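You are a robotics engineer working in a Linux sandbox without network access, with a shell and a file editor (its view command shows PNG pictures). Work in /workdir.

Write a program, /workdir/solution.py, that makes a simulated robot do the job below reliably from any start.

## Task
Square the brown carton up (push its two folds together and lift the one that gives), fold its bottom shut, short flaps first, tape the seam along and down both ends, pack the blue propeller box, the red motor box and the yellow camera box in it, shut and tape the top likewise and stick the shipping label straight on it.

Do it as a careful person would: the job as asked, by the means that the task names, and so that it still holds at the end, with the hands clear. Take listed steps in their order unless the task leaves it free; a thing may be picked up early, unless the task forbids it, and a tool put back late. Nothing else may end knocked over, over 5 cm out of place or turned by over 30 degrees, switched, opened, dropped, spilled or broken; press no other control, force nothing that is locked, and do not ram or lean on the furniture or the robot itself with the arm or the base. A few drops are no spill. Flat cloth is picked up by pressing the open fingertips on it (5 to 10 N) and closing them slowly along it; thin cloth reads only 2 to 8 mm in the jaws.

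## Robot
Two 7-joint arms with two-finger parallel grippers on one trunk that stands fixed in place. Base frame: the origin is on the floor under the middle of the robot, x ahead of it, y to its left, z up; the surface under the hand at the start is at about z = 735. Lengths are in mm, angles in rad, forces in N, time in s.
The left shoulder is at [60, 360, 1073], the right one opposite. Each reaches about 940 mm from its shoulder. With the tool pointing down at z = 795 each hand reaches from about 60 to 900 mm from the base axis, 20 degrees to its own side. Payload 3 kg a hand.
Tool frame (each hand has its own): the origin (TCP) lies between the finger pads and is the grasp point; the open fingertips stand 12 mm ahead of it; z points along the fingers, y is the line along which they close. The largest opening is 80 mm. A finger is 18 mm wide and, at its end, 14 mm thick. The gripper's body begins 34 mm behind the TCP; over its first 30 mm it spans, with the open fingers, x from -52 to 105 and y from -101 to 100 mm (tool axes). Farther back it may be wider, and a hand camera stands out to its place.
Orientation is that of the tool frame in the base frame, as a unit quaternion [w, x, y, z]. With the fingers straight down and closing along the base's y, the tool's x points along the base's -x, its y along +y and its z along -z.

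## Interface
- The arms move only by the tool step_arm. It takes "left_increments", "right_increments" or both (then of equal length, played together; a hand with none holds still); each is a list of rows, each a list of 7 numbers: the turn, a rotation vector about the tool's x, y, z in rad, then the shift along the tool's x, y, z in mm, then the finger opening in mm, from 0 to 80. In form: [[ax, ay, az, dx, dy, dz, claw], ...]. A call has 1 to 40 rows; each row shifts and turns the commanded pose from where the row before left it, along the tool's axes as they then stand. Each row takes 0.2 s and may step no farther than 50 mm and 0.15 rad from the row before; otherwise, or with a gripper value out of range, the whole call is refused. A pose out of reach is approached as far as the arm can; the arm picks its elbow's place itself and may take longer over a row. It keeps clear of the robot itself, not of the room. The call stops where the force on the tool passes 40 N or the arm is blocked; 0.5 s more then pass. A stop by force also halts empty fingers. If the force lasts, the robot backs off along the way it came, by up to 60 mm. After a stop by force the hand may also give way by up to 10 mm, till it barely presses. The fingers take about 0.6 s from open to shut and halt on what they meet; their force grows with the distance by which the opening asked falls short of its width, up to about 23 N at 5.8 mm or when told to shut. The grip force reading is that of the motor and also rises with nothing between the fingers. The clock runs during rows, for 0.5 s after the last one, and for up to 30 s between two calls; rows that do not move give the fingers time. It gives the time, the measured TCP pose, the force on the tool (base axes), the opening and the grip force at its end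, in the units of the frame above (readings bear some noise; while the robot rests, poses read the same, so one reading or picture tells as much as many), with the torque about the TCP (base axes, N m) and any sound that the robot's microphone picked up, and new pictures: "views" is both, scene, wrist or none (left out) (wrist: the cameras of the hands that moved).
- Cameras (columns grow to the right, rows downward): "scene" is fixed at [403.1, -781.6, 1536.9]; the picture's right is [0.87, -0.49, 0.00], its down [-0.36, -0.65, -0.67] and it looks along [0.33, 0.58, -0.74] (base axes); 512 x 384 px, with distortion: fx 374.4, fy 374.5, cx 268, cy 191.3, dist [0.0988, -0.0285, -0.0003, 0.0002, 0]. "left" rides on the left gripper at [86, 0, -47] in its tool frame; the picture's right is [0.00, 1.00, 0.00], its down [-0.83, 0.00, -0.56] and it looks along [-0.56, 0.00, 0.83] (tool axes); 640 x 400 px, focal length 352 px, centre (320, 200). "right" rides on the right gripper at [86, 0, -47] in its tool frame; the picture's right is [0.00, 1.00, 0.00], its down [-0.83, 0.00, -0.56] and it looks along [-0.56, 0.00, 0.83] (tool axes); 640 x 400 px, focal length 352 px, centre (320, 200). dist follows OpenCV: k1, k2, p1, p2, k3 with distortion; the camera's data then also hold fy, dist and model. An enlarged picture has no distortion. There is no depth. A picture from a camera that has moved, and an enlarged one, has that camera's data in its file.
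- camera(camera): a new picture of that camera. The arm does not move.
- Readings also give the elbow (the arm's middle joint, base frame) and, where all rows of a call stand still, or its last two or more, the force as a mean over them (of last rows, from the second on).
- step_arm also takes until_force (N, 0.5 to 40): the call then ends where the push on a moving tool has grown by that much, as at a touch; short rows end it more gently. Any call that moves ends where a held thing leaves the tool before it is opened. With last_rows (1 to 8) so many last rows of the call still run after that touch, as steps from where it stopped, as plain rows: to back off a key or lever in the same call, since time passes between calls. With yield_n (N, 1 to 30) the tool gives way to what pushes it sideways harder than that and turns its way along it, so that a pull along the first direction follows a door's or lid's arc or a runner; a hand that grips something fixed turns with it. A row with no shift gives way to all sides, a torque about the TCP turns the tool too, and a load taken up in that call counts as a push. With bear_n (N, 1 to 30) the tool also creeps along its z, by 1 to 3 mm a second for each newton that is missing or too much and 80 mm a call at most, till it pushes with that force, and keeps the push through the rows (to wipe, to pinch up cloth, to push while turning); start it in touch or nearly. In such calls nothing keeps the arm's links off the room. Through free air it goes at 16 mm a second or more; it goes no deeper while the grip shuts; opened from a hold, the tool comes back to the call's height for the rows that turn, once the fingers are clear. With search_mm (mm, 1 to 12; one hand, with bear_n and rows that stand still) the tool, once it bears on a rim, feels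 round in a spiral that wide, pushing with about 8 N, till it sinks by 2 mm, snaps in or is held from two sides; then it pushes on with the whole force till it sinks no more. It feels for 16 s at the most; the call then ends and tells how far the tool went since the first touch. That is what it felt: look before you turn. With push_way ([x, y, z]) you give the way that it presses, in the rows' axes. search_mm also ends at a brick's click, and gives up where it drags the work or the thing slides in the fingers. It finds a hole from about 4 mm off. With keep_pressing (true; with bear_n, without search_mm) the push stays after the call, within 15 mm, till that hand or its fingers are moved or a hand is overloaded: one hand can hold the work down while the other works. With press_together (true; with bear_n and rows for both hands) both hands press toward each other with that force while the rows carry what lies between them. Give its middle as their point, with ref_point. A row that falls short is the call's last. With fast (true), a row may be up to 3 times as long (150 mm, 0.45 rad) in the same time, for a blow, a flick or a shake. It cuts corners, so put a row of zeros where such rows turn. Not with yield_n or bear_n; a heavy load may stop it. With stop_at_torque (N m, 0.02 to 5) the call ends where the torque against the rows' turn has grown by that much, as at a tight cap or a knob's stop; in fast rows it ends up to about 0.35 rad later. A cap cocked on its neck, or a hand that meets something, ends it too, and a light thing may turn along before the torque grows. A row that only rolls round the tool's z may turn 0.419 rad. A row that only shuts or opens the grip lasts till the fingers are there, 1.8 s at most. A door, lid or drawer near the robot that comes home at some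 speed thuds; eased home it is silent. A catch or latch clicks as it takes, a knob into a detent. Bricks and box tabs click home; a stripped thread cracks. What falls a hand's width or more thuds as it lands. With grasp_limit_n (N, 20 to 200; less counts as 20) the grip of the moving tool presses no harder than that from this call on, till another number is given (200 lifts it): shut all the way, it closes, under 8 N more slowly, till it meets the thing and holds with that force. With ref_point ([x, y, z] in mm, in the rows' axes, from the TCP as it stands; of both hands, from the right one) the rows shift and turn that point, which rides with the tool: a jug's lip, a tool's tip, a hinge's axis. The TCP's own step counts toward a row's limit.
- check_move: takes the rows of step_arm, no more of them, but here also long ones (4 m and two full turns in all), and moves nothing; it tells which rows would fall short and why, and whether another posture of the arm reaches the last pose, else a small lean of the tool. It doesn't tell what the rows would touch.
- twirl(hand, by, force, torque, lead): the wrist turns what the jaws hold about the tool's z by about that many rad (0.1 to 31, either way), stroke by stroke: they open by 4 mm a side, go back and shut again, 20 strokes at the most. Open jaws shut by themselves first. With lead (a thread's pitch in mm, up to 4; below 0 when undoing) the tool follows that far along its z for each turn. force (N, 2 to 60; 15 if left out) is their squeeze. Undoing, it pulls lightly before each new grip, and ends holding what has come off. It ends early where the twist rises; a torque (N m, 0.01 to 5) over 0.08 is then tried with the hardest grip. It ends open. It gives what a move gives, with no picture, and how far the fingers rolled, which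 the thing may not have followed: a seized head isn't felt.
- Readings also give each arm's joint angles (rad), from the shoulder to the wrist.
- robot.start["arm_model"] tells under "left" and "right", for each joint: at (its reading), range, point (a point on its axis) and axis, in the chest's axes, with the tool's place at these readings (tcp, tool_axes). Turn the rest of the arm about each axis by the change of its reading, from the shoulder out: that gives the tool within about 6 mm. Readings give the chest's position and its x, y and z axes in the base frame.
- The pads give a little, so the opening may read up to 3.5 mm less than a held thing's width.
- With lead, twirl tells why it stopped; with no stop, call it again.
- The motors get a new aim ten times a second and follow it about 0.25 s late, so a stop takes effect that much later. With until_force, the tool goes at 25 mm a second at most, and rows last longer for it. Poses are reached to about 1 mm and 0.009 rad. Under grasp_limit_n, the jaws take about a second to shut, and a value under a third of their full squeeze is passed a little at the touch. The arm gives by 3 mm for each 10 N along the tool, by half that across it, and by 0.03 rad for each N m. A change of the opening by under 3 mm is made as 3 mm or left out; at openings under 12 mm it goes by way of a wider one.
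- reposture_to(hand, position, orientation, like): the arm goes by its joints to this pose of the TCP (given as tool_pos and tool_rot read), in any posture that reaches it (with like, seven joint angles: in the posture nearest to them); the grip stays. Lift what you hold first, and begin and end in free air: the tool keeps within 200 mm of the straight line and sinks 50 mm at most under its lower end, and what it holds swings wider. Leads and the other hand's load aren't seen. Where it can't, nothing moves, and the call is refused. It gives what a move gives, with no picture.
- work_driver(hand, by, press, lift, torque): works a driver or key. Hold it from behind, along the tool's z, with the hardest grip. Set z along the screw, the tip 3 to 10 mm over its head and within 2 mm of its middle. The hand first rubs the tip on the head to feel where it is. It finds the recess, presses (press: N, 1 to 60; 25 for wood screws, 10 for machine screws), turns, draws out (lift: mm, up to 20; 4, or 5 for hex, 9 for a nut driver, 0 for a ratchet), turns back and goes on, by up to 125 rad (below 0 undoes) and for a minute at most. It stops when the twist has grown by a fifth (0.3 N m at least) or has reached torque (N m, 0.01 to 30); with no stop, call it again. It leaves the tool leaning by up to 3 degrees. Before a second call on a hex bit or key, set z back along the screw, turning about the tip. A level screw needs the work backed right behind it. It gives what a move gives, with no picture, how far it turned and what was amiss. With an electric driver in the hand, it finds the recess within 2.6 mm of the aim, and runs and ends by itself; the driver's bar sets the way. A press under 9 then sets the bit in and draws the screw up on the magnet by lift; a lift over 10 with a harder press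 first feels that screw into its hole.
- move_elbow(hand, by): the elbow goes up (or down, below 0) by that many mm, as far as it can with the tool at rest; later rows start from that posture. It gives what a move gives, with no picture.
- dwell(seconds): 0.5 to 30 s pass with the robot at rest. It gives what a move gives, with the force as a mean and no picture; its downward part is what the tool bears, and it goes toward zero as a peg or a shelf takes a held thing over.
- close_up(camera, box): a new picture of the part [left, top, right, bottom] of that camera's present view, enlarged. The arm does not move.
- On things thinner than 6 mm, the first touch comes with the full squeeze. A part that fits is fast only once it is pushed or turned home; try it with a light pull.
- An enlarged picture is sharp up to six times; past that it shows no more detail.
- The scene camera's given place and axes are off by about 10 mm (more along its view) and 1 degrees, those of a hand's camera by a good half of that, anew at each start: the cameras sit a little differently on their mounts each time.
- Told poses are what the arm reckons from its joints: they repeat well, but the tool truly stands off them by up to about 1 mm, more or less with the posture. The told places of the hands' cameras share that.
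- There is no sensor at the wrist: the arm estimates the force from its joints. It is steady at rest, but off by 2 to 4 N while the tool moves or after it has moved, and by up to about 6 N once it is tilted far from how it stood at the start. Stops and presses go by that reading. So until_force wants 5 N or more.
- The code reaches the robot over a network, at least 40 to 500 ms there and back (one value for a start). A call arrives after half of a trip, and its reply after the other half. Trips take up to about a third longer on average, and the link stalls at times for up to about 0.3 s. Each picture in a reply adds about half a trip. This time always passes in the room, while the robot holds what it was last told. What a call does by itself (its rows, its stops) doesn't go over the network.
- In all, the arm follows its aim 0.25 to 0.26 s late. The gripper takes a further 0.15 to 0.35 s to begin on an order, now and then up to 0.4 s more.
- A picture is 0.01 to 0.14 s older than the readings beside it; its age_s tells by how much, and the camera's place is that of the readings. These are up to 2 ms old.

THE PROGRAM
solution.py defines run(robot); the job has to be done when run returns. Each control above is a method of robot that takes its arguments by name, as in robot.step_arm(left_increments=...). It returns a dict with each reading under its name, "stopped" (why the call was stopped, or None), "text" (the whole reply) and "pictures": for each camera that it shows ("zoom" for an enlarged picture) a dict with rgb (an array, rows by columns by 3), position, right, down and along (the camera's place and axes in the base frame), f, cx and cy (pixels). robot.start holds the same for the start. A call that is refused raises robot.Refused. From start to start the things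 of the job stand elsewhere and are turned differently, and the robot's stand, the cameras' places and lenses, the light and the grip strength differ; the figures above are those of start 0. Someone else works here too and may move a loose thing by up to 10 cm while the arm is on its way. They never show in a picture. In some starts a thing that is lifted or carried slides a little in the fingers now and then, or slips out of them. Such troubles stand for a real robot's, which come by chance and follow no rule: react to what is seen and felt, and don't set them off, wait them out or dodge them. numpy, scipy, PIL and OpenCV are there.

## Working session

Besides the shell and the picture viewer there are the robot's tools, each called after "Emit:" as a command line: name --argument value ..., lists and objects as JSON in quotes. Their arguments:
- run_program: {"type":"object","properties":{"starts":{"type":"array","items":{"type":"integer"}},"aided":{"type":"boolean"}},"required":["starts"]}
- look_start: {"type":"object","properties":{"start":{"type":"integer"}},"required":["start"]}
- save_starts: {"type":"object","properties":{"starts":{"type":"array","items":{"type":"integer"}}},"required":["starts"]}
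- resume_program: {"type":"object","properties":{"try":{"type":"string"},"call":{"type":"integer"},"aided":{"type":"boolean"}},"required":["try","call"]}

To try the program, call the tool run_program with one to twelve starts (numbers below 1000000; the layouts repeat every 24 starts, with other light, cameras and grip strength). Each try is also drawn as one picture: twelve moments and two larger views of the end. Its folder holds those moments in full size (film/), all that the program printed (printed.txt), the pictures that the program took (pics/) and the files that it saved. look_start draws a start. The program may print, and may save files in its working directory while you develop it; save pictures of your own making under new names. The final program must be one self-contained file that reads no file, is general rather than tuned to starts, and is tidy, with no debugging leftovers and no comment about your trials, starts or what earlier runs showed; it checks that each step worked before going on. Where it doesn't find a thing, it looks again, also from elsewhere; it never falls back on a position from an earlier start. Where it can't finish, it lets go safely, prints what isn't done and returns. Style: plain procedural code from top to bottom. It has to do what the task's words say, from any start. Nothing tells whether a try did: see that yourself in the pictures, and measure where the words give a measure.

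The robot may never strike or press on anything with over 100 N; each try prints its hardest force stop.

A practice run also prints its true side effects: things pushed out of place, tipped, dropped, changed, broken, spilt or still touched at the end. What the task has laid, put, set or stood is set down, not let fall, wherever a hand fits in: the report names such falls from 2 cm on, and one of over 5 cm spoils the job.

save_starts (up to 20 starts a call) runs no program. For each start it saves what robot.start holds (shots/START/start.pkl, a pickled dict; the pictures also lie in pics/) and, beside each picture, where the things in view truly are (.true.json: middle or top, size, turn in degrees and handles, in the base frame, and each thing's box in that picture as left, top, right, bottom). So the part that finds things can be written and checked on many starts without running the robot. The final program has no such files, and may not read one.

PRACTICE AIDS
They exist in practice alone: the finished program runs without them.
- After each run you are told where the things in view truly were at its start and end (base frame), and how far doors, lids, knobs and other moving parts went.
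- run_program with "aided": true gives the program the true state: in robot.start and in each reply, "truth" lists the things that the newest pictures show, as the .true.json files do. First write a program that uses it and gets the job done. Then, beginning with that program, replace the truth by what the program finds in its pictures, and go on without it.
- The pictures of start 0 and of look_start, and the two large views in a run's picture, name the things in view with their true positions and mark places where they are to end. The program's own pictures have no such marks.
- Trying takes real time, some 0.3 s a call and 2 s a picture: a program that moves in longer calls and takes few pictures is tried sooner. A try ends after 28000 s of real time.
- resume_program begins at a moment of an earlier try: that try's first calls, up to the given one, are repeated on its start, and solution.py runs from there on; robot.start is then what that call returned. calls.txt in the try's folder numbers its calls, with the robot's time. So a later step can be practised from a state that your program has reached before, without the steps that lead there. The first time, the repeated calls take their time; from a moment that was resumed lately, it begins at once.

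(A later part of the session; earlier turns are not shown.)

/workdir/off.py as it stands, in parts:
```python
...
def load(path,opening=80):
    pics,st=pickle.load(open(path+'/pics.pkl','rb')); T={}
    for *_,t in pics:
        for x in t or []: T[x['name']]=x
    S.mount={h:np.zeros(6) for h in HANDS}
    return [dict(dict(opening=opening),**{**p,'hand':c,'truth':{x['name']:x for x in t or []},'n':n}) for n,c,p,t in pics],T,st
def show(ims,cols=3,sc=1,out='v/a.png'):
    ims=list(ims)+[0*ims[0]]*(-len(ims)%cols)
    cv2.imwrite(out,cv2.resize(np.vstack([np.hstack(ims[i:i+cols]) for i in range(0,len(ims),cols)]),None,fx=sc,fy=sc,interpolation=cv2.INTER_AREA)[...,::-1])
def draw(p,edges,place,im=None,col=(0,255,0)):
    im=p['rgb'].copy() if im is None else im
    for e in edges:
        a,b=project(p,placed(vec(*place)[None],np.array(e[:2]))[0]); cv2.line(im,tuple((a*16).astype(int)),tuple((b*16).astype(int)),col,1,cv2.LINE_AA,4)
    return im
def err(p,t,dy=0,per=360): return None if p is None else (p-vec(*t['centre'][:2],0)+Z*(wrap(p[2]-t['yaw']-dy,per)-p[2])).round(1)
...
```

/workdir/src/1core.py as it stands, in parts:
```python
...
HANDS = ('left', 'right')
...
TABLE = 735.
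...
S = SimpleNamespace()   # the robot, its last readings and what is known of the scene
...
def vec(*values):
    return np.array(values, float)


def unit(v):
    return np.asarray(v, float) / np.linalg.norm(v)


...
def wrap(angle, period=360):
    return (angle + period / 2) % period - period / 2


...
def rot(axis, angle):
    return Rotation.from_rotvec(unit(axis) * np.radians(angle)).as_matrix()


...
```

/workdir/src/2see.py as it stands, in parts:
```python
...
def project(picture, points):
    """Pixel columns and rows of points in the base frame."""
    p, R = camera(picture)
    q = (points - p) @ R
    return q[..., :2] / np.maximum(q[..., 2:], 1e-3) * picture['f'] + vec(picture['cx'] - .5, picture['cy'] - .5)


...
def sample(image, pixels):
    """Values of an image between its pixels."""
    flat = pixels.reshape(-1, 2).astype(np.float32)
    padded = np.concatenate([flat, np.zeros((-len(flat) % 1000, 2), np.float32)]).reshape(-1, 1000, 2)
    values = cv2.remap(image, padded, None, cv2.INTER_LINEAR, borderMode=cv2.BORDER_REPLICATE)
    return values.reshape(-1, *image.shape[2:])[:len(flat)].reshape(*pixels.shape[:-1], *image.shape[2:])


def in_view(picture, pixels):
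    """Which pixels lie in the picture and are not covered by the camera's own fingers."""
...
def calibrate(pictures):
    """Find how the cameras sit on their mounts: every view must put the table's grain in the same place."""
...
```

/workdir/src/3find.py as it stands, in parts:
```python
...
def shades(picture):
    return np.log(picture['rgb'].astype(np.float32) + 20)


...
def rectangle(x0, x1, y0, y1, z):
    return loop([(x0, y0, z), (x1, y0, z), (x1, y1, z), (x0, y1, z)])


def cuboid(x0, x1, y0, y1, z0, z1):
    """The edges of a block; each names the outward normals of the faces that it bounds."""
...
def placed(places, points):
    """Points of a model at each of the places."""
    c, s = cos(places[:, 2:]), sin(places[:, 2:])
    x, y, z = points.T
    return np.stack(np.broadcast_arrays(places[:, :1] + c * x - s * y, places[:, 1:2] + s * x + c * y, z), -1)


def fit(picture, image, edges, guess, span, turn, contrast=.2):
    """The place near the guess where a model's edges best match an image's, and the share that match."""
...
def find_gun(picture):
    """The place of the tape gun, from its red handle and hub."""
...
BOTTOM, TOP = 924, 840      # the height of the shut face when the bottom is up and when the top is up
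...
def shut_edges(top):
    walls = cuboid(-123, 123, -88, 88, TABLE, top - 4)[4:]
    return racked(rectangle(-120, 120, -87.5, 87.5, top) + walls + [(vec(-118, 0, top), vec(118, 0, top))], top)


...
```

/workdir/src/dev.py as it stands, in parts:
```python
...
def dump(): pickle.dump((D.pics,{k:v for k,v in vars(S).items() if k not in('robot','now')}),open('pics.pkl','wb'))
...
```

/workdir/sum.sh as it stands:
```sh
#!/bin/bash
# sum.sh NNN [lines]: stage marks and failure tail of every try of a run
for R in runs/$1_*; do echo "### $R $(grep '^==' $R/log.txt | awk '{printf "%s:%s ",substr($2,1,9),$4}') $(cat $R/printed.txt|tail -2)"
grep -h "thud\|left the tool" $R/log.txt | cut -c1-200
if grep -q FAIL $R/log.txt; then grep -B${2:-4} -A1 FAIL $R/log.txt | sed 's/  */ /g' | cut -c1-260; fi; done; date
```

Emit:
run_program --starts '[0,1,2,3,4,5,15,18]' --aided true

```text
start 0: the program ran to its end; ended at 956 s after 378 calls; force stops 0; side effects: none; picture: runs/083_start0/film.png
truly, at the start (base frame, mm): brown carton middle [684.0, -241.0, 737.0], turned -96.0 degrees; blue propeller box middle [612.0, -20.0, 750.0], turned -173.0 degrees; brown carton inside top [639.0, -237.0, 823.0], turned -96.0 degrees; red motor box middle [739.0, -19.0, 752.0], turned -115.0 degrees; yellow camera box middle [750.0, 112.0, 752.0], turned -165.0 degrees; shipping label middle [878.0, 0.0, 810.0], turned -126.0 degrees; brown carton front bottom flap middle [590.0, -232.0, 737.0], turned to 0.0 degrees (shut 90.0, open 0.0); brown carton left bottom flap middle [598.0, -197.0, 744.0], turned to 0.0 degrees (shut 90.0, open 0.0); brown carton back bottom flap middle [573.0, -401.0, 747.0], turned to 0.0 degrees (shut 90.0, open 0.0);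 brown carton left wall middle [687.0, -206.0, 744.0], turned to 2.0 degrees (shut 90.0, open 0.0); brown carton back wall middle [667.0, -410.0, 747.0], turned to 178.0 degrees (shut 90.0, open 0.0); brown carton right bottom flap middle [574.0, -436.0, 740.0], turned to -0.0 degrees (shut 90.0, open 0.0); brown carton right wall middle [663.0, -446.0, 740.0], turned to 2.0 degrees (shut 90.0, open 0.0); brown carton left top flap middle [777.0, -215.0, 744.0], turned to 0.0 degrees (shut 90.0, open 0.0); brown carton front top flap middle [777.0, -251.0, 737.0], turned to 0.0 degrees (shut 90.0, open 0.0); brown carton back top flap middle [760.0, -420.0, 747.0], turned to 0.0 degrees (shut 90.0, open 0.0)
truly, at the end (base frame, mm): brown carton middle [661.0, -223.0, 787.0], turned -164.0 degrees; shipping label middle [622.0, -96.0, 840.0], turned -74.0 degrees; brown carton front top flap middle [649.0, -182.0, 838.0], turned to 90.3 degrees (shut 90.0, open 0.0); brown carton right top flap middle [558.0, -161.0, 832.0], turned to 93.4 degrees (shut 90.0, open 0.0)
truly, parts that move: brown carton front bottom flap turns from 90 (shut) to 0 (open) degrees: 0 at the start, 0 to 90.3 on the way, 90 at the end; brown carton left bottom flap turns from 90 (shut) to 0 (open) degrees: 0 at the start, 0 to 170.1 on the way, 89.7 at the end; brown carton back bottom flap turns from 90 (shut) to 0 (open) degrees: 0 at the start, -2.8 to 90.3 on the way, 90 at the end; brown carton left wall turns from 90 (shut) to 0 (open) degrees: 2 at the start, 2 to 92.9 on the way, 87.7 at the end; brown carton back wall turns from 90 (shut) to 0 (open) degrees: 178 at the start, 87.1 to 178 on the way, 92.3 at the end; brown carton right bottom flap turns from 90 (shut) to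 0 (open) degrees: -0 at the start, -0 to 170.7 on the way, 89.7 at the end; brown carton right wall turns from 90 (shut) to 0 (open) degrees: 2 at the start, 2 to 92.9 on the way, 87.7 at the end; brown carton left top flap turns from 90 (shut) to 0 (open) degrees: 0 at the start, 0 to 163.1 on the way, 92.5 at the end

start 1: the program ran to its end; ended at 498 s after 185 calls; force stops 0; side effects: none; picture: runs/083_start1/film.png
truly, at the start (base frame, mm): brown carton middle [757.0, -221.0, 737.0], turned -87.0 degrees; blue propeller box middle [660.0, 210.0, 750.0], turned -57.0 degrees; brown carton inside top [712.0, -223.0, 823.0], turned -87.0 degrees; red motor box middle [752.0, 32.0, 752.0], turned -54.0 degrees; yellow camera box middle [621.0, -5.0, 752.0], turned -22.0 degrees; shipping label middle [793.0, 194.0, 810.0], turned -119.0 degrees; label feeder middle [815.0, 181.0, 772.0], turned -119.0 degrees; brown carton back bottom flap middle [671.0, -395.0, 747.0], turned to 0.0 degrees (shut 90.0, open 0.0); brown carton front bottom flap middle [663.0, -225.0, 737.0], turned to 0.0 degrees (shut 90.0, open 0.0); brown carton left bottom flap middle [665.0, -190.0, 744.0], turned to 0.0 degrees (shut 90.0, open 0.0); brown carton right bottom flap middle [676.0, -430.0, 740.0], turned to -0.0 degrees (shut 90.0, open 0.0); brown carton back wall middle [764.0, -391.0, 747.0], turned to 178.0 degrees (shut 90.0, open 0.0); brown carton left wall middle [755.0, -186.0, 744.0], turned to 2.0 degrees (shut 90.0, open 0.0)
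truly, at the end (base frame, mm): brown carton middle [632.0, -201.0, 787.0], turned 156.0 degrees; blue propeller box middle [630.0, 304.0, 750.0], turned -90.0 degrees; brown carton inside top [668.0, -122.0, 743.0], turned 156.0 degrees; red motor box middle [717.0, 337.0, 752.0], turned -90.0 degrees; yellow camera box middle [824.0, 335.0, 752.0], turned -90.0 degrees; shipping label middle [793.0, 194.0, 810.0], turned -119.0 degrees; brown carton back top flap middle [697.0, -41.0, 881.0], turned to 0.5 degrees (shut 90.0, open 0.0); brown carton right top flap middle [554.0, -71.0, 877.0], turned to -0.0 degrees (shut 90.0, open 0.0); brown carton front top flap middle [632.0, -201.0, 881.0], turned to -0.0 degrees (shut 90.0, open 0.0); brown carton back wall middle [697.0, -40.0, 787.0], turned to 92.3 degrees (shut 90.0, open 0.0); brown carton right wall middle [554.0, -71.0, 787.0], turned to 87.7 degrees (shut 90.0, open 0.0); brown carton left top flap middle [776.0, -171.0, 877.0], turned to 0.0 degrees (shut 90.0, open 0.0); brown carton back bottom flap middle [680.0, -80.0, 737.0], turned to 90.1 degrees (shut 90.0, open 0.0); brown carton right bottom flap middle [594.0, -87.0, 741.0], turned to 90.0 degrees (shut 90.0, open 0.0); brown carton left wall middle [776.0, -171.0, 787.0], turned to 87.7 degrees (shut 90.0, open 0.0); brown carton front bottom flap middle [650.0, -162.0, 737.0], turned to 90.2 degrees (shut 90.0, open 0.0)
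truly, parts that move: brown carton back bottom flap turns from 90 (shut) to 0 (open) degrees: 0 at the start, -2.9 to 90.3 on the way, 90.1 at the end; brown carton front bottom flap turns from 90 (shut) to 0 (open) degrees: 0 at the start, 0 to 90.3 on the way, 90.2 at the end; brown carton left bottom flap turns from 90 (shut) to 0 (open) degrees: 0 at the start, 0 to 172 on the way, 89.9 at the end; brown carton right bottom flap turns from 90 (shut) to 0 (open) degrees: -0 at the start, -0 to 169 on the way, 90 at the end; brown carton back wall turns from 90 (shut) to 0 (open) degrees: 178 at the start, 86.9 to 178 on the way, 92.3 at the end; brown carton left wall turns from 90 (shut) to 0 (open) degrees: 2 at the start, 2 to 93.1 on the way, 87.7 at the end; brown carton back top flap turns from 90 (shut) to 0 (open) degrees: 0 at the start, -0.9 to 3 on the way, 0.5 at the end; brown carton front top flap turns from 90 (shut) to 0 (open) degrees: 0 at the start, 0 to 2.5 on the way, -0 at the end

start 2: the program ran to its end; ended at 25 s after 12 calls; force stops 0; side effects: none; picture: runs/083_start2/film.png
truly, at the start (base frame, mm): brown carton middle [644.0, -67.0, 737.0], turned -102.0 degrees; blue propeller box middle [605.0, 216.0, 750.0], turned -162.0 degrees; brown carton inside top [600.0, -58.0, 823.0], turned -102.0 degrees; red motor box middle [745.0, 240.0, 752.0], turned 98.0 degrees; yellow camera box middle [720.0, 127.0, 752.0], turned -100.0 degrees; shipping label middle [827.0, 158.0, 810.0], turned -86.0 degrees; brown carton back wall middle [607.0, -233.0, 747.0], turned to 178.0 degrees (shut 90.0, open 0.0); brown carton back bottom flap middle [516.0, -213.0, 747.0], turned to 0.0 degrees (shut 90.0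, open 0.0); brown carton right wall middle [600.0, -268.0, 740.0], turned to 2.0 degrees (shut 90.0, open 0.0); brown carton back top flap middle [699.0, -254.0, 747.0], turned to 0.0 degrees (shut 90.0, open 0.0); brown carton right bottom flap middle [512.0, -248.0, 740.0], turned to -0.0 degrees (shut 90.0, open 0.0); brown carton right top flap middle [687.0, -287.0, 740.0], turned to -0.0 degrees (shut 90.0, open 0.0); brown carton front bottom flap middle [552.0, -47.0, 737.0], turned to 0.0 degrees (shut 90.0, open 0.0); brown carton left wall middle [651.0, -33.0, 744.0], turned to 2.0 degrees (shut 90.0, open 0.0); brown carton front top flap middle [735.0, -88.0, 737.0], turned to 0.0 degrees (shut 90.0, open 0.0); brown carton left bottom flap middle [564.0, -14.0, 744.0], turned to 0.0 degrees (shut 90.0, open 0.0)
truly, at the end (base frame, mm): brown carton middle [644.0, -67.0, 737.0], turned -102.0 degrees; blue propeller box middle [605.0, 216.0, 750.0], turned -162.0 degrees; red motor box middle [745.0, 240.0, 752.0], turned 98.0 degrees; yellow camera box middle [720.0, 127.0, 752.0], turned -100.0 degrees; shipping label middle [827.0, 158.0, 810.0], turned -86.0 degrees; brown carton left bottom flap middle [564.0, -14.0, 744.0], turned to 0.0 degrees (shut 90.0, open 0.0); brown carton left wall middle [651.0, -33.0, 744.0], turned to 2.0 degrees (shut 90.0, open 0.0); brown carton front bottom flap middle [552.0, -47.0, 737.0], turned to 0.0 degrees (shut 90.0, open 0.0); brown carton left top flap middle [739.0, -52.0, 744.0], turned to 0.0 degrees (shut 90.0, open 0.0); label feeder middle [853.0, 160.0, 772.0], turned -86.0 degrees; brown carton front top flap middle [735.0, -88.0, 737.0], turned to 0.0 degrees (shut 90.0, open 0.0); red tape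 gun middle [697.0, -520.0, 764.0], turned 10.0 degrees; brown carton back bottom flap middle [516.0, -213.0, 747.0], turned to 0.0 degrees (shut 90.0, open 0.0); brown carton back wall middle [607.0, -233.0, 747.0], turned to 178.0 degrees (shut 90.0, open 0.0); brown carton right wall middle [600.0, -268.0, 740.0], turned to 2.0 degrees (shut 90.0, open 0.0); brown carton back top flap middle [699.0, -254.0, 747.0], turned to 0.0 degrees (shut 90.0, open 0.0)
truly, parts that move: brown carton back wall turns from 90 (shut) to 0 (open) degrees: 178 at the start, 178 to 178 on the way, 178 at the end; brown carton back bottom flap turns from 90 (shut) to 0 (open) degrees: 0 at the start, 0 to 0 on the way, 0 at the end; brown carton right wall turns from 90 (shut) to 0 (open) degrees: 2 at the start, 2 to 2 on the way, 2 at the end; brown carton back top flap turns from 90 (shut) to 0 (open) degrees: 0 at the start, 0 to 0 on the way, 0 at the end; brown carton right bottom flap turns from 90 (shut) to 0 (open) degrees: -0 at the start, -0 to -0 on the way, -0 at the end; brown carton right top flap turns from 90 (shut) to 0 (open) degrees: -0 at the start, -0 to -0 on the way, -0 at the end; brown carton front bottom flap turns from 90 (shut) to 0 (open) degrees: 0 at the start, 0 to 0 on the way, 0 at the end; brown carton left wall turns from 90 (shut) to 0 (open) degrees: 2 at the start, 2 to 2 on the way, 2 at the end

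start 3: the program ran to its end; ended at 474 s after 199 calls; force stops 0; side effects: none; picture: runs/083_start3/film.png
truly, at the start (base frame, mm): brown carton middle [714.0, -214.0, 737.0], turned -76.0 degrees; blue propeller box middle [715.0, 295.0, 750.0], turned -14.0 degrees; brown carton inside top [671.0, -225.0, 823.0], turned -76.0 degrees; red motor box middle [731.0, 94.0, 752.0], turned -92.0 degrees; yellow camera box middle [832.0, 205.0, 752.0], turned 123.0 degrees; shipping label middle [905.0, 75.0, 810.0], turned -80.0 degrees; brown carton back bottom flap middle [666.0, -402.0, 747.0], turned to 0.0 degrees (shut 90.0, open 0.0); brown carton front bottom flap middle [623.0, -238.0, 737.0], turned to 0.0 degrees (shut 90.0, open 0.0); brown carton left bottom flap middle [618.0, -203.0, 744.0], turned to 0.0 degrees (shut 90.0, open 0.0); brown carton right bottom flap middle [678.0, -435.0, 740.0], turned to -0.0 degrees (shut 90.0, open 0.0); brown carton back wall middle [757.0, -379.0, 747.0], turned to 178.0 degrees (shut 90.0, open 0.0); brown carton left wall middle [705.0, -180.0, 744.0], turned to 2.0 degrees (shut 90.0, open 0.0); brown carton back top flap middle [847.0, -355.0, 747.0], turned to 0.0 degrees (shut 90.0, open 0.0); brown carton front top flap middle [805.0, -191.0, 737.0], turned to 0.0 degrees (shut 90.0, open 0.0); brown carton left top flap middle [793.0, -158.0, 744.0], turned to 0.0 degrees (shut 90.0, open 0.0)
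truly, at the end (base frame, mm): brown carton middle [344.0, -150.0, 77.0], turned -167.0 degrees; blue propeller box middle [715.0, 295.0, 750.0], turned -14.0 degrees; red motor box middle [751.0, 175.0, 752.0], turned 0.0 degrees; yellow camera box middle [630.0, 205.0, 752.0], turned 90.0 degrees; shipping label middle [905.0, 75.0, 810.0], turned -80.0 degrees
truly, parts that move: brown carton back bottom flap turns from 90 (shut) to 0 (open) degrees: 0 at the start, -2.9 to 90.3 on the way, 90.3 at the end; brown carton front bottom flap turns from 90 (shut) to 0 (open) degrees: 0 at the start, 0 to 90.3 on the way, 90.3 at the end; brown carton left bottom flap turns from 90 (shut) to 0 (open) degrees: 0 at the start, 0 to 172 on the way, 90 at the end; brown carton right bottom flap turns from 90 (shut) to 0 (open) degrees: -0 at the start, -0 to 167 on the way, 90 at the end; brown carton back wall turns from 90 (shut) to 0 (open) degrees: 178 at the start, 87.8 to 178 on the way, 92.3 at the end; brown carton left wall turns from 90 (shut) to 0 (open) degrees: 2 at the start, 2 to 92.2 on the way, 87.7 at the end; brown carton back top flap turns from 90 (shut) to 0 (open) degrees: 0 at the start, -1.4 to 0.8 on the way, 0.5 at the end; brown carton front top flap turns from 90 (shut) to 0 (open) degrees: 0 at the start, 0 to 3.7 on the way, 1.7 at the end

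start 4: the program ran to its end; ended at 987 s after 339 calls; force stops 0; side effects: none; picture: runs/083_start4/film.png
truly, at the start (base frame, mm): brown carton middle [668.0, -87.0, 737.0], turned -97.0 degrees; blue propeller box middle [633.0, 307.0, 750.0], turned -3.0 degrees; brown carton inside top [623.0, -81.0, 823.0], turned -97.0 degrees; red motor box middle [739.0, 189.0, 752.0], turned 23.0 degrees; yellow camera box middle [583.0, 119.0, 752.0], turned 40.0 degrees; shipping label middle [889.0, 118.0, 810.0], turned -64.0 degrees; brown carton back bottom flap middle [554.0, -244.0, 747.0], turned to 0.0 degrees (shut 90.0, open 0.0); brown carton front bottom flap middle [575.0, -75.0, 737.0], turned to 0.0 degrees (shut 90.0, open 0.0); brown carton left bottom flap middle [583.0, -41.0, 744.0], turned to 0.0 degrees (shut 90.0, open 0.0); brown carton back wall middle [647.0, -255.0, 747.0], turned to 178.0 degrees (shut 90.0, open 0.0); brown carton left wall middle [672.0, -52.0, 744.0], turned to 2.0 degrees (shut 90.0, open 0.0); brown carton back top flap middle [740.0, -267.0, 747.0], turned to 0.0 degrees (shut 90.0, open 0.0); brown carton front top flap middle [761.0, -98.0, 737.0], turned to 0.0 degrees (shut 90.0, open 0.0); brown carton left top flap middle [761.0, -63.0, 744.0], turned to 0.0 degrees (shut 90.0, open 0.0)
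truly, at the end (base frame, mm): brown carton middle [662.0, -212.0, 787.0], turned -162.0 degrees; shipping label middle [626.0, -88.0, 840.0], turned -72.0 degrees; red tape gun middle [803.0, -517.0, 764.0], turned -4.0 degrees; brown carton front top flap middle [648.0, -171.0, 838.0], turned to 90.3 degrees (shut 90.0, open 0.0)
truly, parts that move: brown carton back bottom flap turns from 90 (shut) to 0 (open) degrees: 0 at the start, -2.8 to 90.3 on the way, 90 at the end; brown carton front bottom flap turns from 90 (shut) to 0 (open) degrees: 0 at the start, 0 to 90.3 on the way, 90 at the end; brown carton left bottom flap turns from 90 (shut) to 0 (open) degrees: 0 at the start, 0 to 172 on the way, 89.8 at the end; brown carton back wall turns from 90 (shut) to 0 (open) degrees: 178 at the start, 88 to 178 on the way, 92.3 at the end; brown carton left wall turns from 90 (shut) to 0 (open) degrees: 2 at the start, 2 to 92 on the way, 87.7 at the end; brown carton back top flap turns from 90 (shut) to 0 (open) degrees: 0 at the start, -94.8 to 90.4 on the way, 90.2 at the end; brown carton front top flap turns from 90 (shut) to 0 (open) degrees: 0 at the start, -96.6 to 90.4 on the way, 90.3 at the end; brown carton left top flap turns from 90 (shut) to 0 (open) degrees: 0 at the start, 0 to 162.6 on the way, 93.9 at the end

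start 5: the program ran to its end; ended at 56 s after 24 calls; force stops 0; side effects: none; picture: runs/083_start5/film.png
truly, at the start (base frame, mm): brown carton middle [770.0, -228.0, 737.0], turned -95.0 degrees; blue propeller box middle [734.0, 2.0, 750.0], turned -73.0 degrees; brown carton inside top [725.0, -224.0, 823.0], turned -95.0 degrees; red motor box middle [630.0, 151.0, 752.0], turned -101.0 degrees; yellow camera box middle [588.0, 17.0, 752.0], turned 58.0 degrees; shipping label middle [846.0, 39.0, 810.0], turned -103.0 degrees; brown carton front bottom flap middle [676.0, -219.0, 737.0], turned to 0.0 degrees (shut 90.0, open 0.0); brown carton left bottom flap middle [684.0, -185.0, 744.0], turned to 0.0 degrees (shut 90.0, open 0.0); brown carton back bottom flap middle [660.0, -388.0, 747.0], turned to 0.0 degrees (shut 90.0, open 0.0); brown carton right bottom flap middle [661.0, -424.0, 740.0], turned to -0.0 degrees (shut 90.0, open 0.0); brown carton left wall middle [773.0, -193.0, 744.0], turned to 2.0 degrees (shut 90.0, open 0.0); brown carton back wall middle [754.0, -397.0, 747.0], turned to 178.0 degrees (shut 90.0, open 0.0)
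truly, at the end (base frame, mm): blue propeller box middle [734.0, 2.0, 750.0], turned -73.0 degrees; brown carton inside top [725.0, -224.0, 823.0], turned -95.0 degrees; red motor box middle [630.0, 151.0, 752.0], turned -101.0 degrees; yellow camera box middle [563.0, 270.0, 752.0], turned 90.0 degrees; shipping label middle [846.0, 39.0, 810.0], turned -103.0 degrees; brown carton right bottom flap middle [661.0, -424.0, 740.0], turned to -0.0 degrees (shut 90.0, open 0.0); brown carton back bottom flap middle [660.0, -388.0, 747.0], turned to 0.0 degrees (shut 90.0, open 0.0); label feeder middle [871.0, 33.0, 772.0], turned -103.0 degrees; brown carton right wall middle [751.0, -432.0, 740.0], turned to 2.0 degrees (shut 90.0, open 0.0); brown carton back wall middle [754.0, -397.0, 747.0], turned to 178.0 degrees (shut 90.0, open 0.0)
truly, parts that move: brown carton front bottom flap turns from 90 (shut) to 0 (open) degrees: 0 at the start, 0 to 0 on the way, 0 at the end; brown carton left bottom flap turns from 90 (shut) to 0 (open) degrees: 0 at the start, 0 to 0 on the way, 0 at the end; brown carton back bottom flap turns from 90 (shut) to 0 (open) degrees: 0 at the start, 0 to 0 on the way, 0 at the end; brown carton right bottom flap turns from 90 (shut) to 0 (open) degrees: -0 at the start, -0 to -0 on the way, -0 at the end; brown carton left wall turns from 90 (shut) to 0 (open) degrees: 2 at the start, 2 to 2 on the way, 2 at the end; brown carton back wall turns from 90 (shut) to 0 (open) degrees: 178 at the start, 178 to 178 on the way, 178 at the end; brown carton right wall turns from 90 (shut) to 0 (open) degrees: 2 at the start, 2 to 2 on the way, 2 at the end; brown carton back top flap turns from 90 (shut) to 0 (open) degrees: 0 at the start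, 0 to 0 on the way, 0 at the end

start 15: the program ran to its end; ended at 382 s after 166 calls; force stops 0; side effects: none; picture: runs/083_start15/film.png
truly, at the start (base frame, mm): brown carton middle [755.0, -220.0, 737.0], turned -90.0 degrees; blue propeller box middle [728.0, 207.0, 750.0], turned 57.0 degrees; brown carton inside top [710.0, -220.0, 823.0], turned -90.0 degrees; red motor box middle [734.0, -30.0, 752.0], turned 20.0 degrees; yellow camera box middle [643.0, -22.0, 752.0], turned -180.0 degrees; shipping label middle [855.0, 35.0, 810.0], turned -90.0 degrees; brown carton back bottom flap middle [661.0, -390.0, 747.0], turned to 0.0 degrees (shut 90.0, open 0.0); brown carton right bottom flap middle [665.0, -425.0, 740.0], turned to -0.0 degrees (shut 90.0, open 0.0); brown carton front bottom flap middle [661.0, -220.0, 737.0], turned to 0.0 degrees (shut 90.0, open 0.0); brown carton left bottom flap middle [665.0, -185.0, 744.0], turned to 0.0 degrees (shut 90.0, open 0.0); brown carton back wall middle [755.0, -390.0, 747.0], turned to 178.0 degrees (shut 90.0, open 0.0); brown carton left wall middle [755.0, -185.0, 744.0], turned to 2.0 degrees (shut 90.0, open 0.0); brown carton back top flap middle [849.0, -390.0, 747.0], turned to 0.0 degrees (shut 90.0, open 0.0)
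truly, at the end (base frame, mm): brown carton middle [200.0, -415.0, 2.0], turned 160.0 degrees; blue propeller box middle [728.0, 207.0, 750.0], turned 57.0 degrees; brown carton inside top [215.0, -373.0, 88.0], turned 160.0 degrees; red motor box middle [600.0, 149.0, 752.0], turned 90.0 degrees; yellow camera box middle [631.0, 269.0, 752.0], turned 91.0 degrees; shipping label middle [855.0, 35.0, 810.0], turned -90.0 degrees
truly, parts that move: brown carton back bottom flap turns from 90 (shut) to 0 (open) degrees: 0 at the start, -3 to 90.3 on the way, 90.2 at the end; brown carton right bottom flap turns from 90 (shut) to 0 (open) degrees: -0 at the start, -0 to 170 on the way, 90 at the end; brown carton front bottom flap turns from 90 (shut) to 0 (open) degrees: 0 at the start, 0 to 90.3 on the way, 89.7 at the end; brown carton left bottom flap turns from 90 (shut) to 0 (open) degrees: 0 at the start, 0 to 170.9 on the way, 89.9 at the end; brown carton back wall turns from 90 (shut) to 0 (open) degrees: 178 at the start, 87.9 to 178 on the way, 90.1 at the end; brown carton left wall turns from 90 (shut) to 0 (open) degrees: 2 at the start, 2 to 92.1 on the way, 89.9 at the end; brown carton back top flap turns from 90 (shut) to 0 (open) degrees: 0 at the start, -1.2 to 0.5 on the way, 0.1 at the end; brown carton front top flap turns from 90 (shut) to 0 (open) degrees: 0 at the start, 0 to 2.5 on the way, 1.3 at the end

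start 18: the program ran to its end; ended at 1084 s after 385 calls; force stops 0; side effects: none; picture: runs/083_start18/film.png
truly, at the start (base frame, mm): brown carton middle [624.0, -235.0, 737.0], turned -91.0 degrees; blue propeller box middle [755.0, -64.0, 750.0], turned 5.0 degrees; brown carton inside top [579.0, -235.0, 823.0], turned -91.0 degrees; red motor box middle [724.0, 120.0, 752.0], turned 85.0 degrees; yellow camera box middle [632.0, 44.0, 752.0], turned -6.0 degrees; shipping label middle [836.0, 65.0, 810.0], turned -76.0 degrees; brown carton back wall middle [622.0, -405.0, 747.0], turned to 178.0 degrees (shut 90.0, open 0.0); brown carton left wall middle [624.0, -200.0, 744.0], turned to 2.0 degrees (shut 90.0, open 0.0); brown carton back bottom flap middle [528.0, -404.0, 747.0], turned to 0.0 degrees (shut 90.0, open 0.0); brown carton front bottom flap middle [530.0, -234.0, 737.0], turned to 0.0 degrees (shut 90.0, open 0.0); brown carton back top flap middle [715.0, -407.0, 747.0], turned to 0.0 degrees (shut 90.0, open 0.0); brown carton right wall middle [621.0, -441.0, 740.0], turned to 2.0 degrees (shut 90.0, open 0.0); brown carton left bottom flap middle [534.0, -199.0, 744.0], turned to 0.0 degrees (shut 90.0, open 0.0); brown carton front top flap middle [718.0, -237.0, 737.0], turned to 0.0 degrees (shut 90.0, open 0.0); brown carton left top flap middle [714.0, -201.0, 744.0], turned to 0.0 degrees (shut 90.0, open 0.0); brown carton right bottom flap middle [531.0, -439.0, 740.0], turned to -0.0 degrees (shut 90.0, open 0.0)
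truly, at the end (base frame, mm): brown carton middle [662.0, -233.0, 787.0], turned -168.0 degrees; shipping label middle [629.0, -103.0, 840.0], turned -77.0 degrees; brown carton front top flap middle [653.0, -191.0, 838.0], turned to 90.3 degrees (shut 90.0, open 0.0); brown carton right top flap middle [563.0, -165.0, 832.0], turned to 93.5 degrees (shut 90.0, open 0.0)
truly, parts that move: brown carton back wall turns from 90 (shut) to 0 (open) degrees: 178 at the start, 87.8 to 178 on the way, 92.3 at the end; brown carton left wall turns from 90 (shut) to 0 (open) degrees: 2 at the start, 2 to 92.2 on the way, 87.7 at the end; brown carton back bottom flap turns from 90 (shut) to 0 (open) degrees: 0 at the start, -2.8 to 90.3 on the way, 90 at the end; brown carton front bottom flap turns from 90 (shut) to 0 (open) degrees: 0 at the start, 0 to 90.3 on the way, 90 at the end; brown carton back top flap turns from 90 (shut) to 0 (open) degrees: 0 at the start, -95.2 to 90.4 on the way, 90.2 at the end; brown carton right wall turns from 90 (shut) to 0 (open) degrees: 2 at the start, 2 to 92.2 on the way, 87.7 at the end; brown carton left bottom flap turns from 90 (shut) to 0 (open) degrees: 0 at the start, 0 to 171.6 on the way, 89.7 at the end; brown carton front top flap turns from 90 (shut) to 0 (open) degrees: 0 at the start, -96.7 to 90.4 on the way, 90.3 at the end
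```

```bash
cd /workdir
./sum.sh 083 3 | cut -c1-230
```

```text
### runs/083_start0 survey:10 clear_the:49 square_ca:75 fold_bott:115 tape_bott:159 open_top:195 pack_boxe:265 fold_top:304 tape_top:346 stick_lab:376 hands_cle:378  
#275 l(526,-56,814) e(-1,1,0) F(4,0,-1) g15 r(738,-159,813) e(1,-1,0) F(-3,2,-1) g15 stopped in row 3 (left hand): the held thing left the tool; the commanded pose is now the  
### runs/083_start1 survey:10 clear_the:51 square_ca:77 fold_bott:117 tape_bott:160  
#180 r(629,-199,963) e(0,0,-1) F(1,2,2) g40 
#181 r(588,-288,1102) e(-1,1,0) F(2,2,3) g80 
#183 l(647,21,1031) e(-1,0,1) F(0,-2,-2) g0 
FAIL Refused('it found no way there; nothing moved') [('open_top', 1432), ('spread_long_flaps', 1229), ('reach_across', 992), ('reposture', 202), ('call', 1491), ('call', 67), ('_answer', 53)]
 q [0.31 0.35 0. 1.97 1.7 1.07 0.84] [ 1.43 -0.48 -1.24 2.18 -0.3 0.98 -0.8 ]
### runs/083_start15 survey:10 clear_the:37 square_ca:62 fold_bott:104  
#115 r(708,-512,1057) e(-122,-368,2) F(-2,-1,1) g0 stopped in row 15 (right hand): the held thing left the tool; the commanded pose is now th 
#135 l(564,60,986) e(1,-1,8) F(-1,0,0) g40  heard: snap, thud
#161 r(558,-402,1253) e(1,0,1) F(0,0,1) g80 
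#163 r(404,-183,1253) e(1,0,1) F(1,0,0) g80 
#164 r(403,-183,1252) e(0,0,0) F(1,-1,0) g80 
FAIL Trouble('the carton was not found') [('tape_bottom', 1424), ('tape', 1169), ('is_taped', 1149), ('look_at_carton', 973), ('seek', 598)]
 q [ 0.21 -0.59 -0.04 2.59 -0.03 1.14 0.18] [ 0.1 -0.73 0.29 2.31 0.13 1.28 0.23]
### runs/083_start18 survey:10 clear_the:51 square_ca:76 fold_bott:116 tape_bott:161 open_top:198 pack_boxe:256 fold_top:294 tape_top:335 stick_lab:383 hands_cle:385  
#266 l(521,-71,814) e(0,0,0) F(1,0,2) g15 r(734,-168,813) e(1,-1,0) F(-1,0,0) g15 stopped in row 3 (left hand): the held thing left the tool; the commanded pose is now the  
### runs/083_start2 survey:10  
== survey call 10 t=13
edge 460 end 499.0 blue (603,217,18) [-1.6 0.6 0.1] red (745,241,-83) [ 0.2 0.7 -0.7] yellow (719,128,80) [-1.2 0.5 0.2] label [-1.5 0.4 -0.4] gun (703,-524,10) [ 5.5 -3.6 0.4]
#11 r(519,-520,1091) e(-1,0,1) F(0,-2,1) g80 
FAIL Trouble('the yellow box is out of reach') [('clear_the_table', 815), ('put_aside', 795)]
 q [ 0.48 0.28 -0.05 1.88 0.02 0.98 1.2 ] [ 0.41 -0.26 -0.7 2.24 -0.18 1.11 -0.19]
### runs/083_start3 survey:10 clear_the:46 square_ca:78 fold_bott:122  
#30 l(749,168,862) e(-1,-6,74) F(-1,-1,-1) g2 stopped in row 14 (left hand): the held thing left the tool; the commanded pose is now the 
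#141 l(604,136,976) e(0,0,-1) F(0,-1,0) g40  heard: snap, thud
#193 r(590,-226,1251) e(1,1,-1) F(1,1,0) g80 
#195 r(456,-194,1252) e(1,0,0) F(0,1,-1) g80 
#197 r(344,-10,1251) e(28,-45,0) F(2,0,0) g80 
FAIL Trouble('the carton was not found') [('tape_bottom', 1424), ('tape', 1171), ('hold_shut', 1021), ('look_at_carton', 973), ('seek', 598)]
 q [ 0.52 0.19 0.11 2.23 -0.03 0.72 0.67] [ 0.74 -0.46 0.17 2.12 -0.08 1.28 0.68]
### runs/083_start4 survey:10 clear_the:24 square_ca:51 fold_bott:92 tape_bott:133 open_top:169 pack_boxe:223 fold_top:264 tape_top:307 stick_lab:337 hands_cle:339  
### runs/083_start5 survey:10  
#20 l(564,270,774) e(0,0,0) F(0,0,0) g59 
#21 l(563,270,804) e(0,0,0) F(0,0,0) g59 
#22 l(564,270,863) e(0,0,0) F(0,-1,0) g59 
FAIL Trouble('the blue box is out of reach') [('clear_the_table', 815), ('put_aside', 795)]
 q [ 0.14 0.25 0.04 2.36 -0.02 0.53 -1.38] [ 0.38 -0.25 -0.68 2.23 -0.17 1.12 -0.2 ]
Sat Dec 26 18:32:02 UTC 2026
```

```bash
cd /workdir && f(){ awk -v a=$2 -v b=$3 '/^#/{n=substr($1,2)+0} n>=a&&n<=b' runs/$1/log.txt | sed 's/  */ /g' | cut -c1-${4:-150}; }; declare -f f > f.sh; f 083_start3 118 142; echo; f 083_start15 100 136
```

```text
#118 l(598,-94,935) e(1,0,8) F(-2,1,14) g39 
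#120 r(674,-280,1167) e(-1,0,1) F(1,1,-1) g80 
 T (677,-183,871,-2,90) bbF=90 fbF=90 ftF=2 lbF=90 lW=88 rbF=90
 carton est [681.5 -96.8 -1.9] q0.45 true front ([677.0, -183.0, 871.0], -2.0) back [689.0, -10.0, 871.0]
== fold_bottom call 122 t=297
#123 r(708,-611,1000) e(-1,-1,0) F(0,1,0) g80 
#125 r(832,-630,914) e(-1,0,0) F(0,0,0) g60 
#127 r(707,-612,1000) e(-1,0,0) F(1,0,0) g80 
#129 r(832,-631,810) e(-1,0,0) F(1,0,0) g60 
#130 r(832,-630,764) e(-1,0,0) F(1,0,0) g60 
#131 r(831,-630,765) e(-1,0,1) F(1,0,0) g22 M-0.06 gf21 
#132 r(832,-631,805) e(-1,-1,1) F(1,0,-6) g22 M-0.20 gf21 
#133 r(842,-102,1055) e(0,0,0) F(2,0,-6) g22 M-0.30 gf21 
#134 r(828,-102,1055) e(1,0,-1) F(3,-1,-7) g22 M-0.02 gf21 
#135 r(809,-101,1056) e(2,0,1) F(8,0,-6) g23 M-0.65 gf21 
#136 r(804,-101,1104) e(2,0,1) F(7,-1,-8) g24 M-0.62 gf21 heard: rip, rip
#137 r(804,-101,1117) e(2,0,2) F(6,-1,-3) g24 M-0.64 gf21 heard: rip
#138 r(804,-101,1111) e(2,-1,0) F(7,0,-5) g24 M-0.66 gf21 
#139 r(805,-101,1105) e(2,0,0) F(6,0,-6) g24 M-0.59 gf21 
#140 r(761,-100,1106) e(2,-1,1) F(9,0,-7) g28 M-0.99 gf21 
#141 l(604,136,976) e(0,0,-1) F(0,-1,0) g40 heard: snap, thud
#142 r(462,-89,1062) e(14,0,8) F(3,-1,-6) g22 M0.23 gf22 

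#100 l(584,-168,1017) e(0,-1,1) F(-1,1,1) g80 
#101 l(585,-168,960) e(0,0,2) F(-1,2,4) g40 
#102 l(585,-169,936) e(1,-1,9) F(-3,1,17) g39 
 T (675,-248,871,6,90) bbF=90 fbF=90 lbF=90 lW=88 rbF=90
 carton est [ 669.8 -158.6 5.3] q0.67 true front ([675.0, -248.0, 871.0], 6.0) back [663.0, -74.0, 871.0]
== fold_bottom call 104 t=245
#105 r(607,-640,1000) e(0,-1,0) F(2,-1,0) g80 
#107 r(733,-660,914) e(0,0,0) F(2,-1,0) g60 
#109 r(607,-640,1000) e(-1,0,0) F(1,-1,-1) g80 
#111 r(733,-660,809) e(0,-1,0) F(1,-2,0) g60 
#112 r(732,-660,764) e(0,0,0) F(1,-2,1) g60 
#113 r(732,-660,764) e(-1,0,0) F(3,-2,1) g22 M0.25 gf37 
#114 r(732,-660,803) e(0,0,-1) F(2,-1,-5) g22 M0.08 gf37 
#115 r(708,-512,1057) e(-122,-368,2) F(-2,-1,1) g0 stopped in row 15 (right hand): the held thing left the tool; the commanded pose is now th 
#116 r(708,-511,1057) e(0,0,0) F(-1,0,1) g80 
#117 r(606,-640,999) e(0,0,0) F(2,-2,-1) g80 
#119 r(678,-454,914) e(1,0,0) F(2,-1,-1) g60 
#121 r(557,-456,999) e(0,-1,0) F(1,0,0) g80 
#123 r(678,-453,809) e(1,0,0) F(2,-2,-1) g60 
#124 r(678,-453,764) e(1,0,0) F(2,0,1) g60 
#125 r(677,-453,764) e(0,0,0) F(0,-2,1) g22 M0.25 gf37 
#126 r(677,-454,803) e(0,0,-1) F(1,-2,-5) g22 M0.21 gf37 
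#127 r(832,-144,1055) e(2,0,0) F(-2,0,-1) g22 M0.17 gf37 
#128 r(816,-145,1054) e(2,0,-1) F(-3,0,-1) g22 M0.04 gf36 
#129 r(799,-148,1055) e(4,-1,0) F(4,1,-1) g22 M-0.96 gf37 heard: rip
#130 r(794,-148,1104) e(3,-1,1) F(3,0,0) g22 M-0.92 gf37 heard: rip, rip
#131 r(791,-148,1118) e(1,0,2) F(-2,0,4) g22 M-0.06 gf38 heard: rip
#132 r(793,-149,1114) e(3,-2,2) F(2,-1,5) g22 M-0.65 gf37 
#133 r(793,-149,1109) e(2,-1,2) F(1,1,6) g22 M-0.59 gf37 
#134 r(750,-152,1110) e(3,-1,2) F(3,1,5) g25 M-0.83 gf37 
#135 l(564,60,986) e(1,-1,8) F(-1,0,0) g40 heard: snap, thud
#136 r(450,-179,1063) e(15,2,8) F(-2,0,-1) g22 M0.36 gf37 
```

```bash
cd /workdir && cat > t.py <<'E'
exec(open('off.py').read())
ims=[]
for run in sorted(glob.glob('runs/08[23]_*')):
    P,T,st=load(run); S.mount=st['mount']; o=[]
    for p in P:
        g=p['truth'].get('red tape gun')
        if p['hand']=='right' and g and p['n']>20 and p['position'][1]<-400 and p['position'][2]<1080 and g['centre'][2]<770:
            e=err(find_gun(p),g)
            if e is not None: o.append('%.0f,%.0f,%.1f'%tuple(e))
    print(run[5:],*o)
P,T,st=load('runs/083_start3'); S.mount=st['mount']
for p in P:
    if 110<p['n']<122 and p['hand']=='right':
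        C,q=fit(p,shades(p),shut_edges(BOTTOM),st['standing'],110,25); print(p['n'],C,q); ims.append(draw(p,shut_edges(BOTTOM),C))
show(ims[-2:],2,1)
E
python3 t.py
```

```text
082_start0
082_start12
082_start15
082_start8
083_start0
083_start1 3,-2,0.7 1,-2,0.3
083_start15
083_start18
083_start2
083_start3
083_start4
083_start5
115 [681.62 -96.51  -1.92] 0.4794520547945205
119 [679.9  -97.73  -1.83] 0.410958904109589
121 [681.25 -96.75  -1.87] 0.4520547945205479
```

View /workdir/v/a.png

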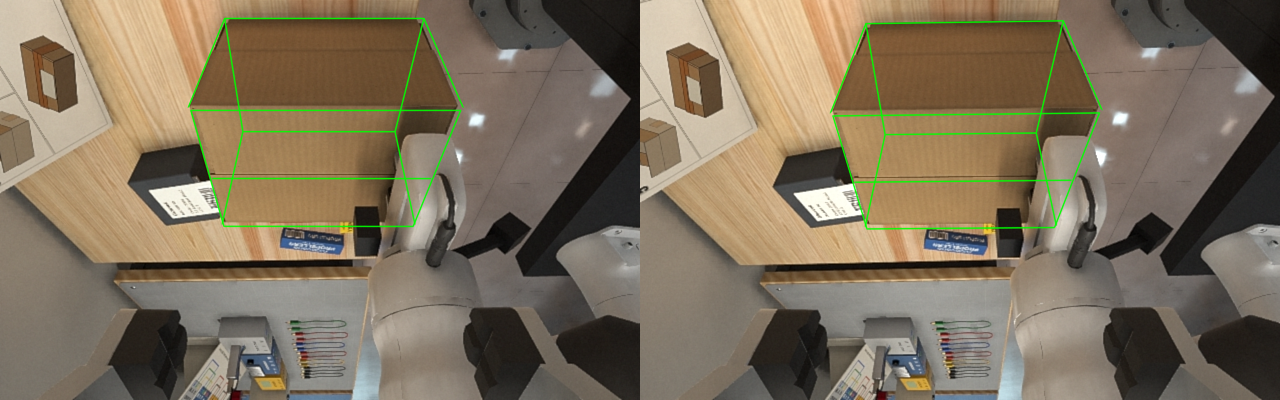

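```bash
cd /workdir && cat > t.py <<'E'
exec(open('off.py').read())
for run in sorted(glob.glob('runs/08[23]_*')):
    P,T,st=load(run); o=[]
    res=calibrate([p for p in P[:7] if p['hand']=='left'][:3]+[p for p in P[:7] if p['hand']=='right'][:3])
    for p in P:
        g=p['truth'].get('red tape gun')
        if p['hand']=='right' and g and p['n']>20 and p['position'][1]<-400 and g['centre'][2]<770 and len(o)<2:
            e=err(find_gun(p),g)
            if e is not None: o.append('%.0f,%.0f,%.1f'%tuple(e))
    print(run[5:],len(res),'%.2f %.2f'%(np.median(res),np.mean(res<1)),S.mount['left'].round(1),S.mount['right'].round(1),*o)
E
python3 t.py
```

```text
082_start0 1704 3.53 0.34 [-2.   2.9 -1.  -0.   0.1  0.2] [-7.5  0.2  0.1 -0.1  0.2  0.1]
082_start12 1639 2.79 0.37 [-3.1 -2.4  8.3 -0.   0.3  0.1] [-0.3  1.2 -3.3  0.5  0.2 -0.3]
082_start15 1222 5.33 0.19 [-3.1  5.7 -3.3  0.1  0.4  0.3] [-2.5 -0.1 -7.   0.5 -0.4  0.2]
082_start8 1353 5.93 0.16 [-8.1 -0.3  5.9  0.1  0.4  0.6] [ 3.1  0.7  9.1  0.3 -0.2  0.4]
083_start0 1711 3.47 0.33 [-1.9  3.1 -1.  -0.   0.1  0.2] [-7.7  0.2  0.1 -0.1  0.2  0.1]
083_start1 1195 7.37 0.16 [ 1.5 -2.5  1.  -0.6 -0.5 -0.6] [ 2.9  1.9  5.8  0.7 -0.1 -0.3] 3,-2,0.7 1,-2,0.3
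083_start15 1219 5.53 0.19 [-3.2  5.4 -2.9  0.1  0.4  0.3] [-2.6 -0.3 -6.8  0.5 -0.4  0.2]
083_start18 1497 2.50 0.34 [-0.8  0.9 -4.7  0.   0.3  0.3] [ 7.8 -6.4 -1.8 -0.2  0.2 -0.2]
083_start2 1163 6.24 0.13 [-3.3 -2.2 -3.   0.4  0.1 -0.1] [ 8.2 -2.   0.5  0.4 -0.2 -0.1]
083_start3 1206 5.33 0.24 [ 3.9 -4.2 -6.1  0.  -0.3  0.4] [ 0.4 -2.7  0.6 -0.6 -0.6  0.4]
083_start4 1151 4.95 0.17 [ 0.8  2.3  3.6 -0.5  0.3 -0.3] [-3.4 -5.3 -1.1 -0.2 -0.2 -0.7]
083_start5 1507 5.34 0.29 [-2.9  6.7 -1.9  0.2 -0.1 -0.4] [-3.4 -2.5  6.   0.2  0.1 -0.5]
```

```bash
cd /workdir && cat > t_cal.py <<'E'
exec(open('off.py').read())
from scipy.optimize import minimize
def carton_true(t):
    a,b=t.get('brown carton'),t.get('brown carton back wall')
    if not(a and b and a['tilt']==90): return None
    return vec(*(np.add(a['centre'],b['centre'])/2)[:2],wrap(a['yaw'],180)),(BOTTOM if a['centre'][2]>850 else TOP)
def truemount(P,hand,m0):
    items=[]
    for p in P:
        if p['hand']!=hand: continue
        t=p['truth']; E=[]
        c=carton_true(t)
        if c:
            C,top=c; fl=t.get('brown carton front %s flap'%('bottom' if top==BOTTOM else 'top'))
            if fl and fl['now']>88: E.append((C,shut_edges(top)))
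        l=t.get('shipping label')
        if l and l['tilt']==0: E.append((vec(*l['centre'][:2],l['yaw']+90),rectangle(-57,57,-38,38,l['centre'][2])))
        for n,b in t.items():
            if n.endswith('box') and b['centre'][2]<754:
                s=b['size']; E.append((vec(*b['centre'][:2],b['yaw']),cuboid(-s[0]/2,s[0]/2,-s[1]/2,s[1]/2,TABLE,TABLE+s[2])))
        pts=[];dirs=[]
        for C,edges in E:
            for e in edges:
                n=int(np.linalg.norm(e[1]-e[0])/8)+1; q=e[0]+(e[1]-e[0])*((np.arange(n)+.5)/n)[:,None]; w=placed(C[None],q)[0]
                if len(e)>2 and max(((p['position']-w[0])@(rot(Z,C[2])@f)) for f in e[2:])<0: continue
                pts.append(w); dirs.append(placed(C[None],q+unit(e[1]-e[0]))[0])
        if pts: items.append((p,np.vstack(pts),np.vstack(dirs)))
    m=m0.copy()
    for blur in(3,1.6,1):
        G=[[cv2.Sobel(cv2.GaussianBlur(shades(p),(0,0),blur),-1,*o)*blur*.31 for o in((1,0),(0,1))] for p,_,_ in items]
        def f(x):
            S.mount[hand]=x*vec(1,1,1,.1,.1,.1); s=0
            for (p,a,b),(gx,gy) in zip(items,G):
                u=project(p,a); r=project(p,b)-u; r/=np.linalg.norm(r,axis=1,keepdims=True)+1e-9
                v=np.sqrt(np.mean((sample(gy,u)*r[:,:1]-sample(gx,u)*r[:,1:])**2,-1)); s+=(v/(v+.3)*in_view(p,u)).sum()
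            return -s
        x=m/vec(1,1,1,.1,.1,.1); m=minimize(f,x,method='Nelder-Mead',options=dict(initial_simplex=np.vstack([x,x+np.eye(6)*blur]),maxfev=500,xatol=.05)).x*vec(1,1,1,.1,.1,.1)
    return m,len(items)
if __name__=='__main__':
    out={}
    for run in sys.argv[1:]:
        P,T,st=load(run)
        for h in HANDS:
            m,n=truemount(P,h,st['mount'][h]); out[run,h]=m; print(run[5:],h,n,m.round(1),(st['mount'][h]-m).round(1),flush=True)
    pickle.dump(out,open('data/mounts.pkl','wb'))
E
time python3 t_cal.py runs/083_start{0,1,3,4,15,18} runs/082_start{8,12}
```

```text
083_start0 left 20 [-1.4  2.9 -3.2 -0.   0.   0.2] [-0.5  0.2  2.2  0.   0.  -0. ]
083_start0 right 37 [-7.   0.9 -1.3  0.   0.2  0.2] [-0.7 -0.7  1.4 -0.1  0.  -0.1]
083_start1 left 12 [ 2.1 -3.4 -1.8 -0.7 -0.7 -0.6] [-0.6  0.8  2.8  0.1  0.2 -0.1]
083_start1 right 18 [ 2.6  0.5  7.   0.7  0.  -0.3] [ 0.3  1.4 -1.2  0.  -0.1  0.1]
083_start3 left 11 [ 2.6 -2.6 -8.5  0.1 -0.   0.1] [ 1.3 -1.6  2.4 -0.1 -0.2  0.3]
083_start3 right 33 [ 0.2  1.7 -2.7 -0.7 -0.8  0.7] [ 0.1 -4.4  3.4  0.1  0.1 -0.2]
083_start4 left 15 [-1.6  1.   0.5 -1.1  0.6 -0.5] [ 2.4  1.2  3.2  0.6 -0.3  0.2]
083_start4 right 36 [-3.1 -2.9 -2.5 -0.1 -0.2 -0.6] [-0.3 -2.3  1.4 -0.1  0.1 -0.2]
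083_start15 left 9 [-3.5  6.1 -3.9  0.2  0.4  0.3] [ 0.2 -0.7  0.9 -0.1 -0.   0.1]
083_start15 right 22 [-2.4  0.1 -9.3  0.6 -0.3  0.2] [-0.2 -0.4  2.5 -0.1 -0.1 -0. ]
083_start18 left 20 [-1.2  2.  -6.5  0.1  0.4  0.3] [ 0.3 -1.1  1.8 -0.1 -0.1  0. ]
083_start18 right 38 [ 6.8 -4.6 -4.4 -0.   0.2 -0.1] [ 0.9 -1.8  2.6 -0.1 -0.  -0.1]
082_start8 left 11 [-7.5 -0.9  7.1  0.1  0.4  0.6] [-0.7  0.7 -1.2  0.   0.1 -0. ]
082_start8 right 22 [ 1.9 -2.2 15.7  0.3 -0.2  0.5] [ 1.2  2.9 -6.5  0.1 -0.  -0.1]
082_start12 left 18 [-2.3 -2.3  7.2 -0.   0.2  0.2] [-0.9 -0.1  1.1  0.   0.1 -0. ]
082_start12 right 34 [-0.5  1.  -4.2  0.4  0.3 -0.3] [ 0.3  0.1  0.9  0.  -0.1 -0. ]
real	1m4.342s
user	1m1.870s
sys	0m2.639s
```

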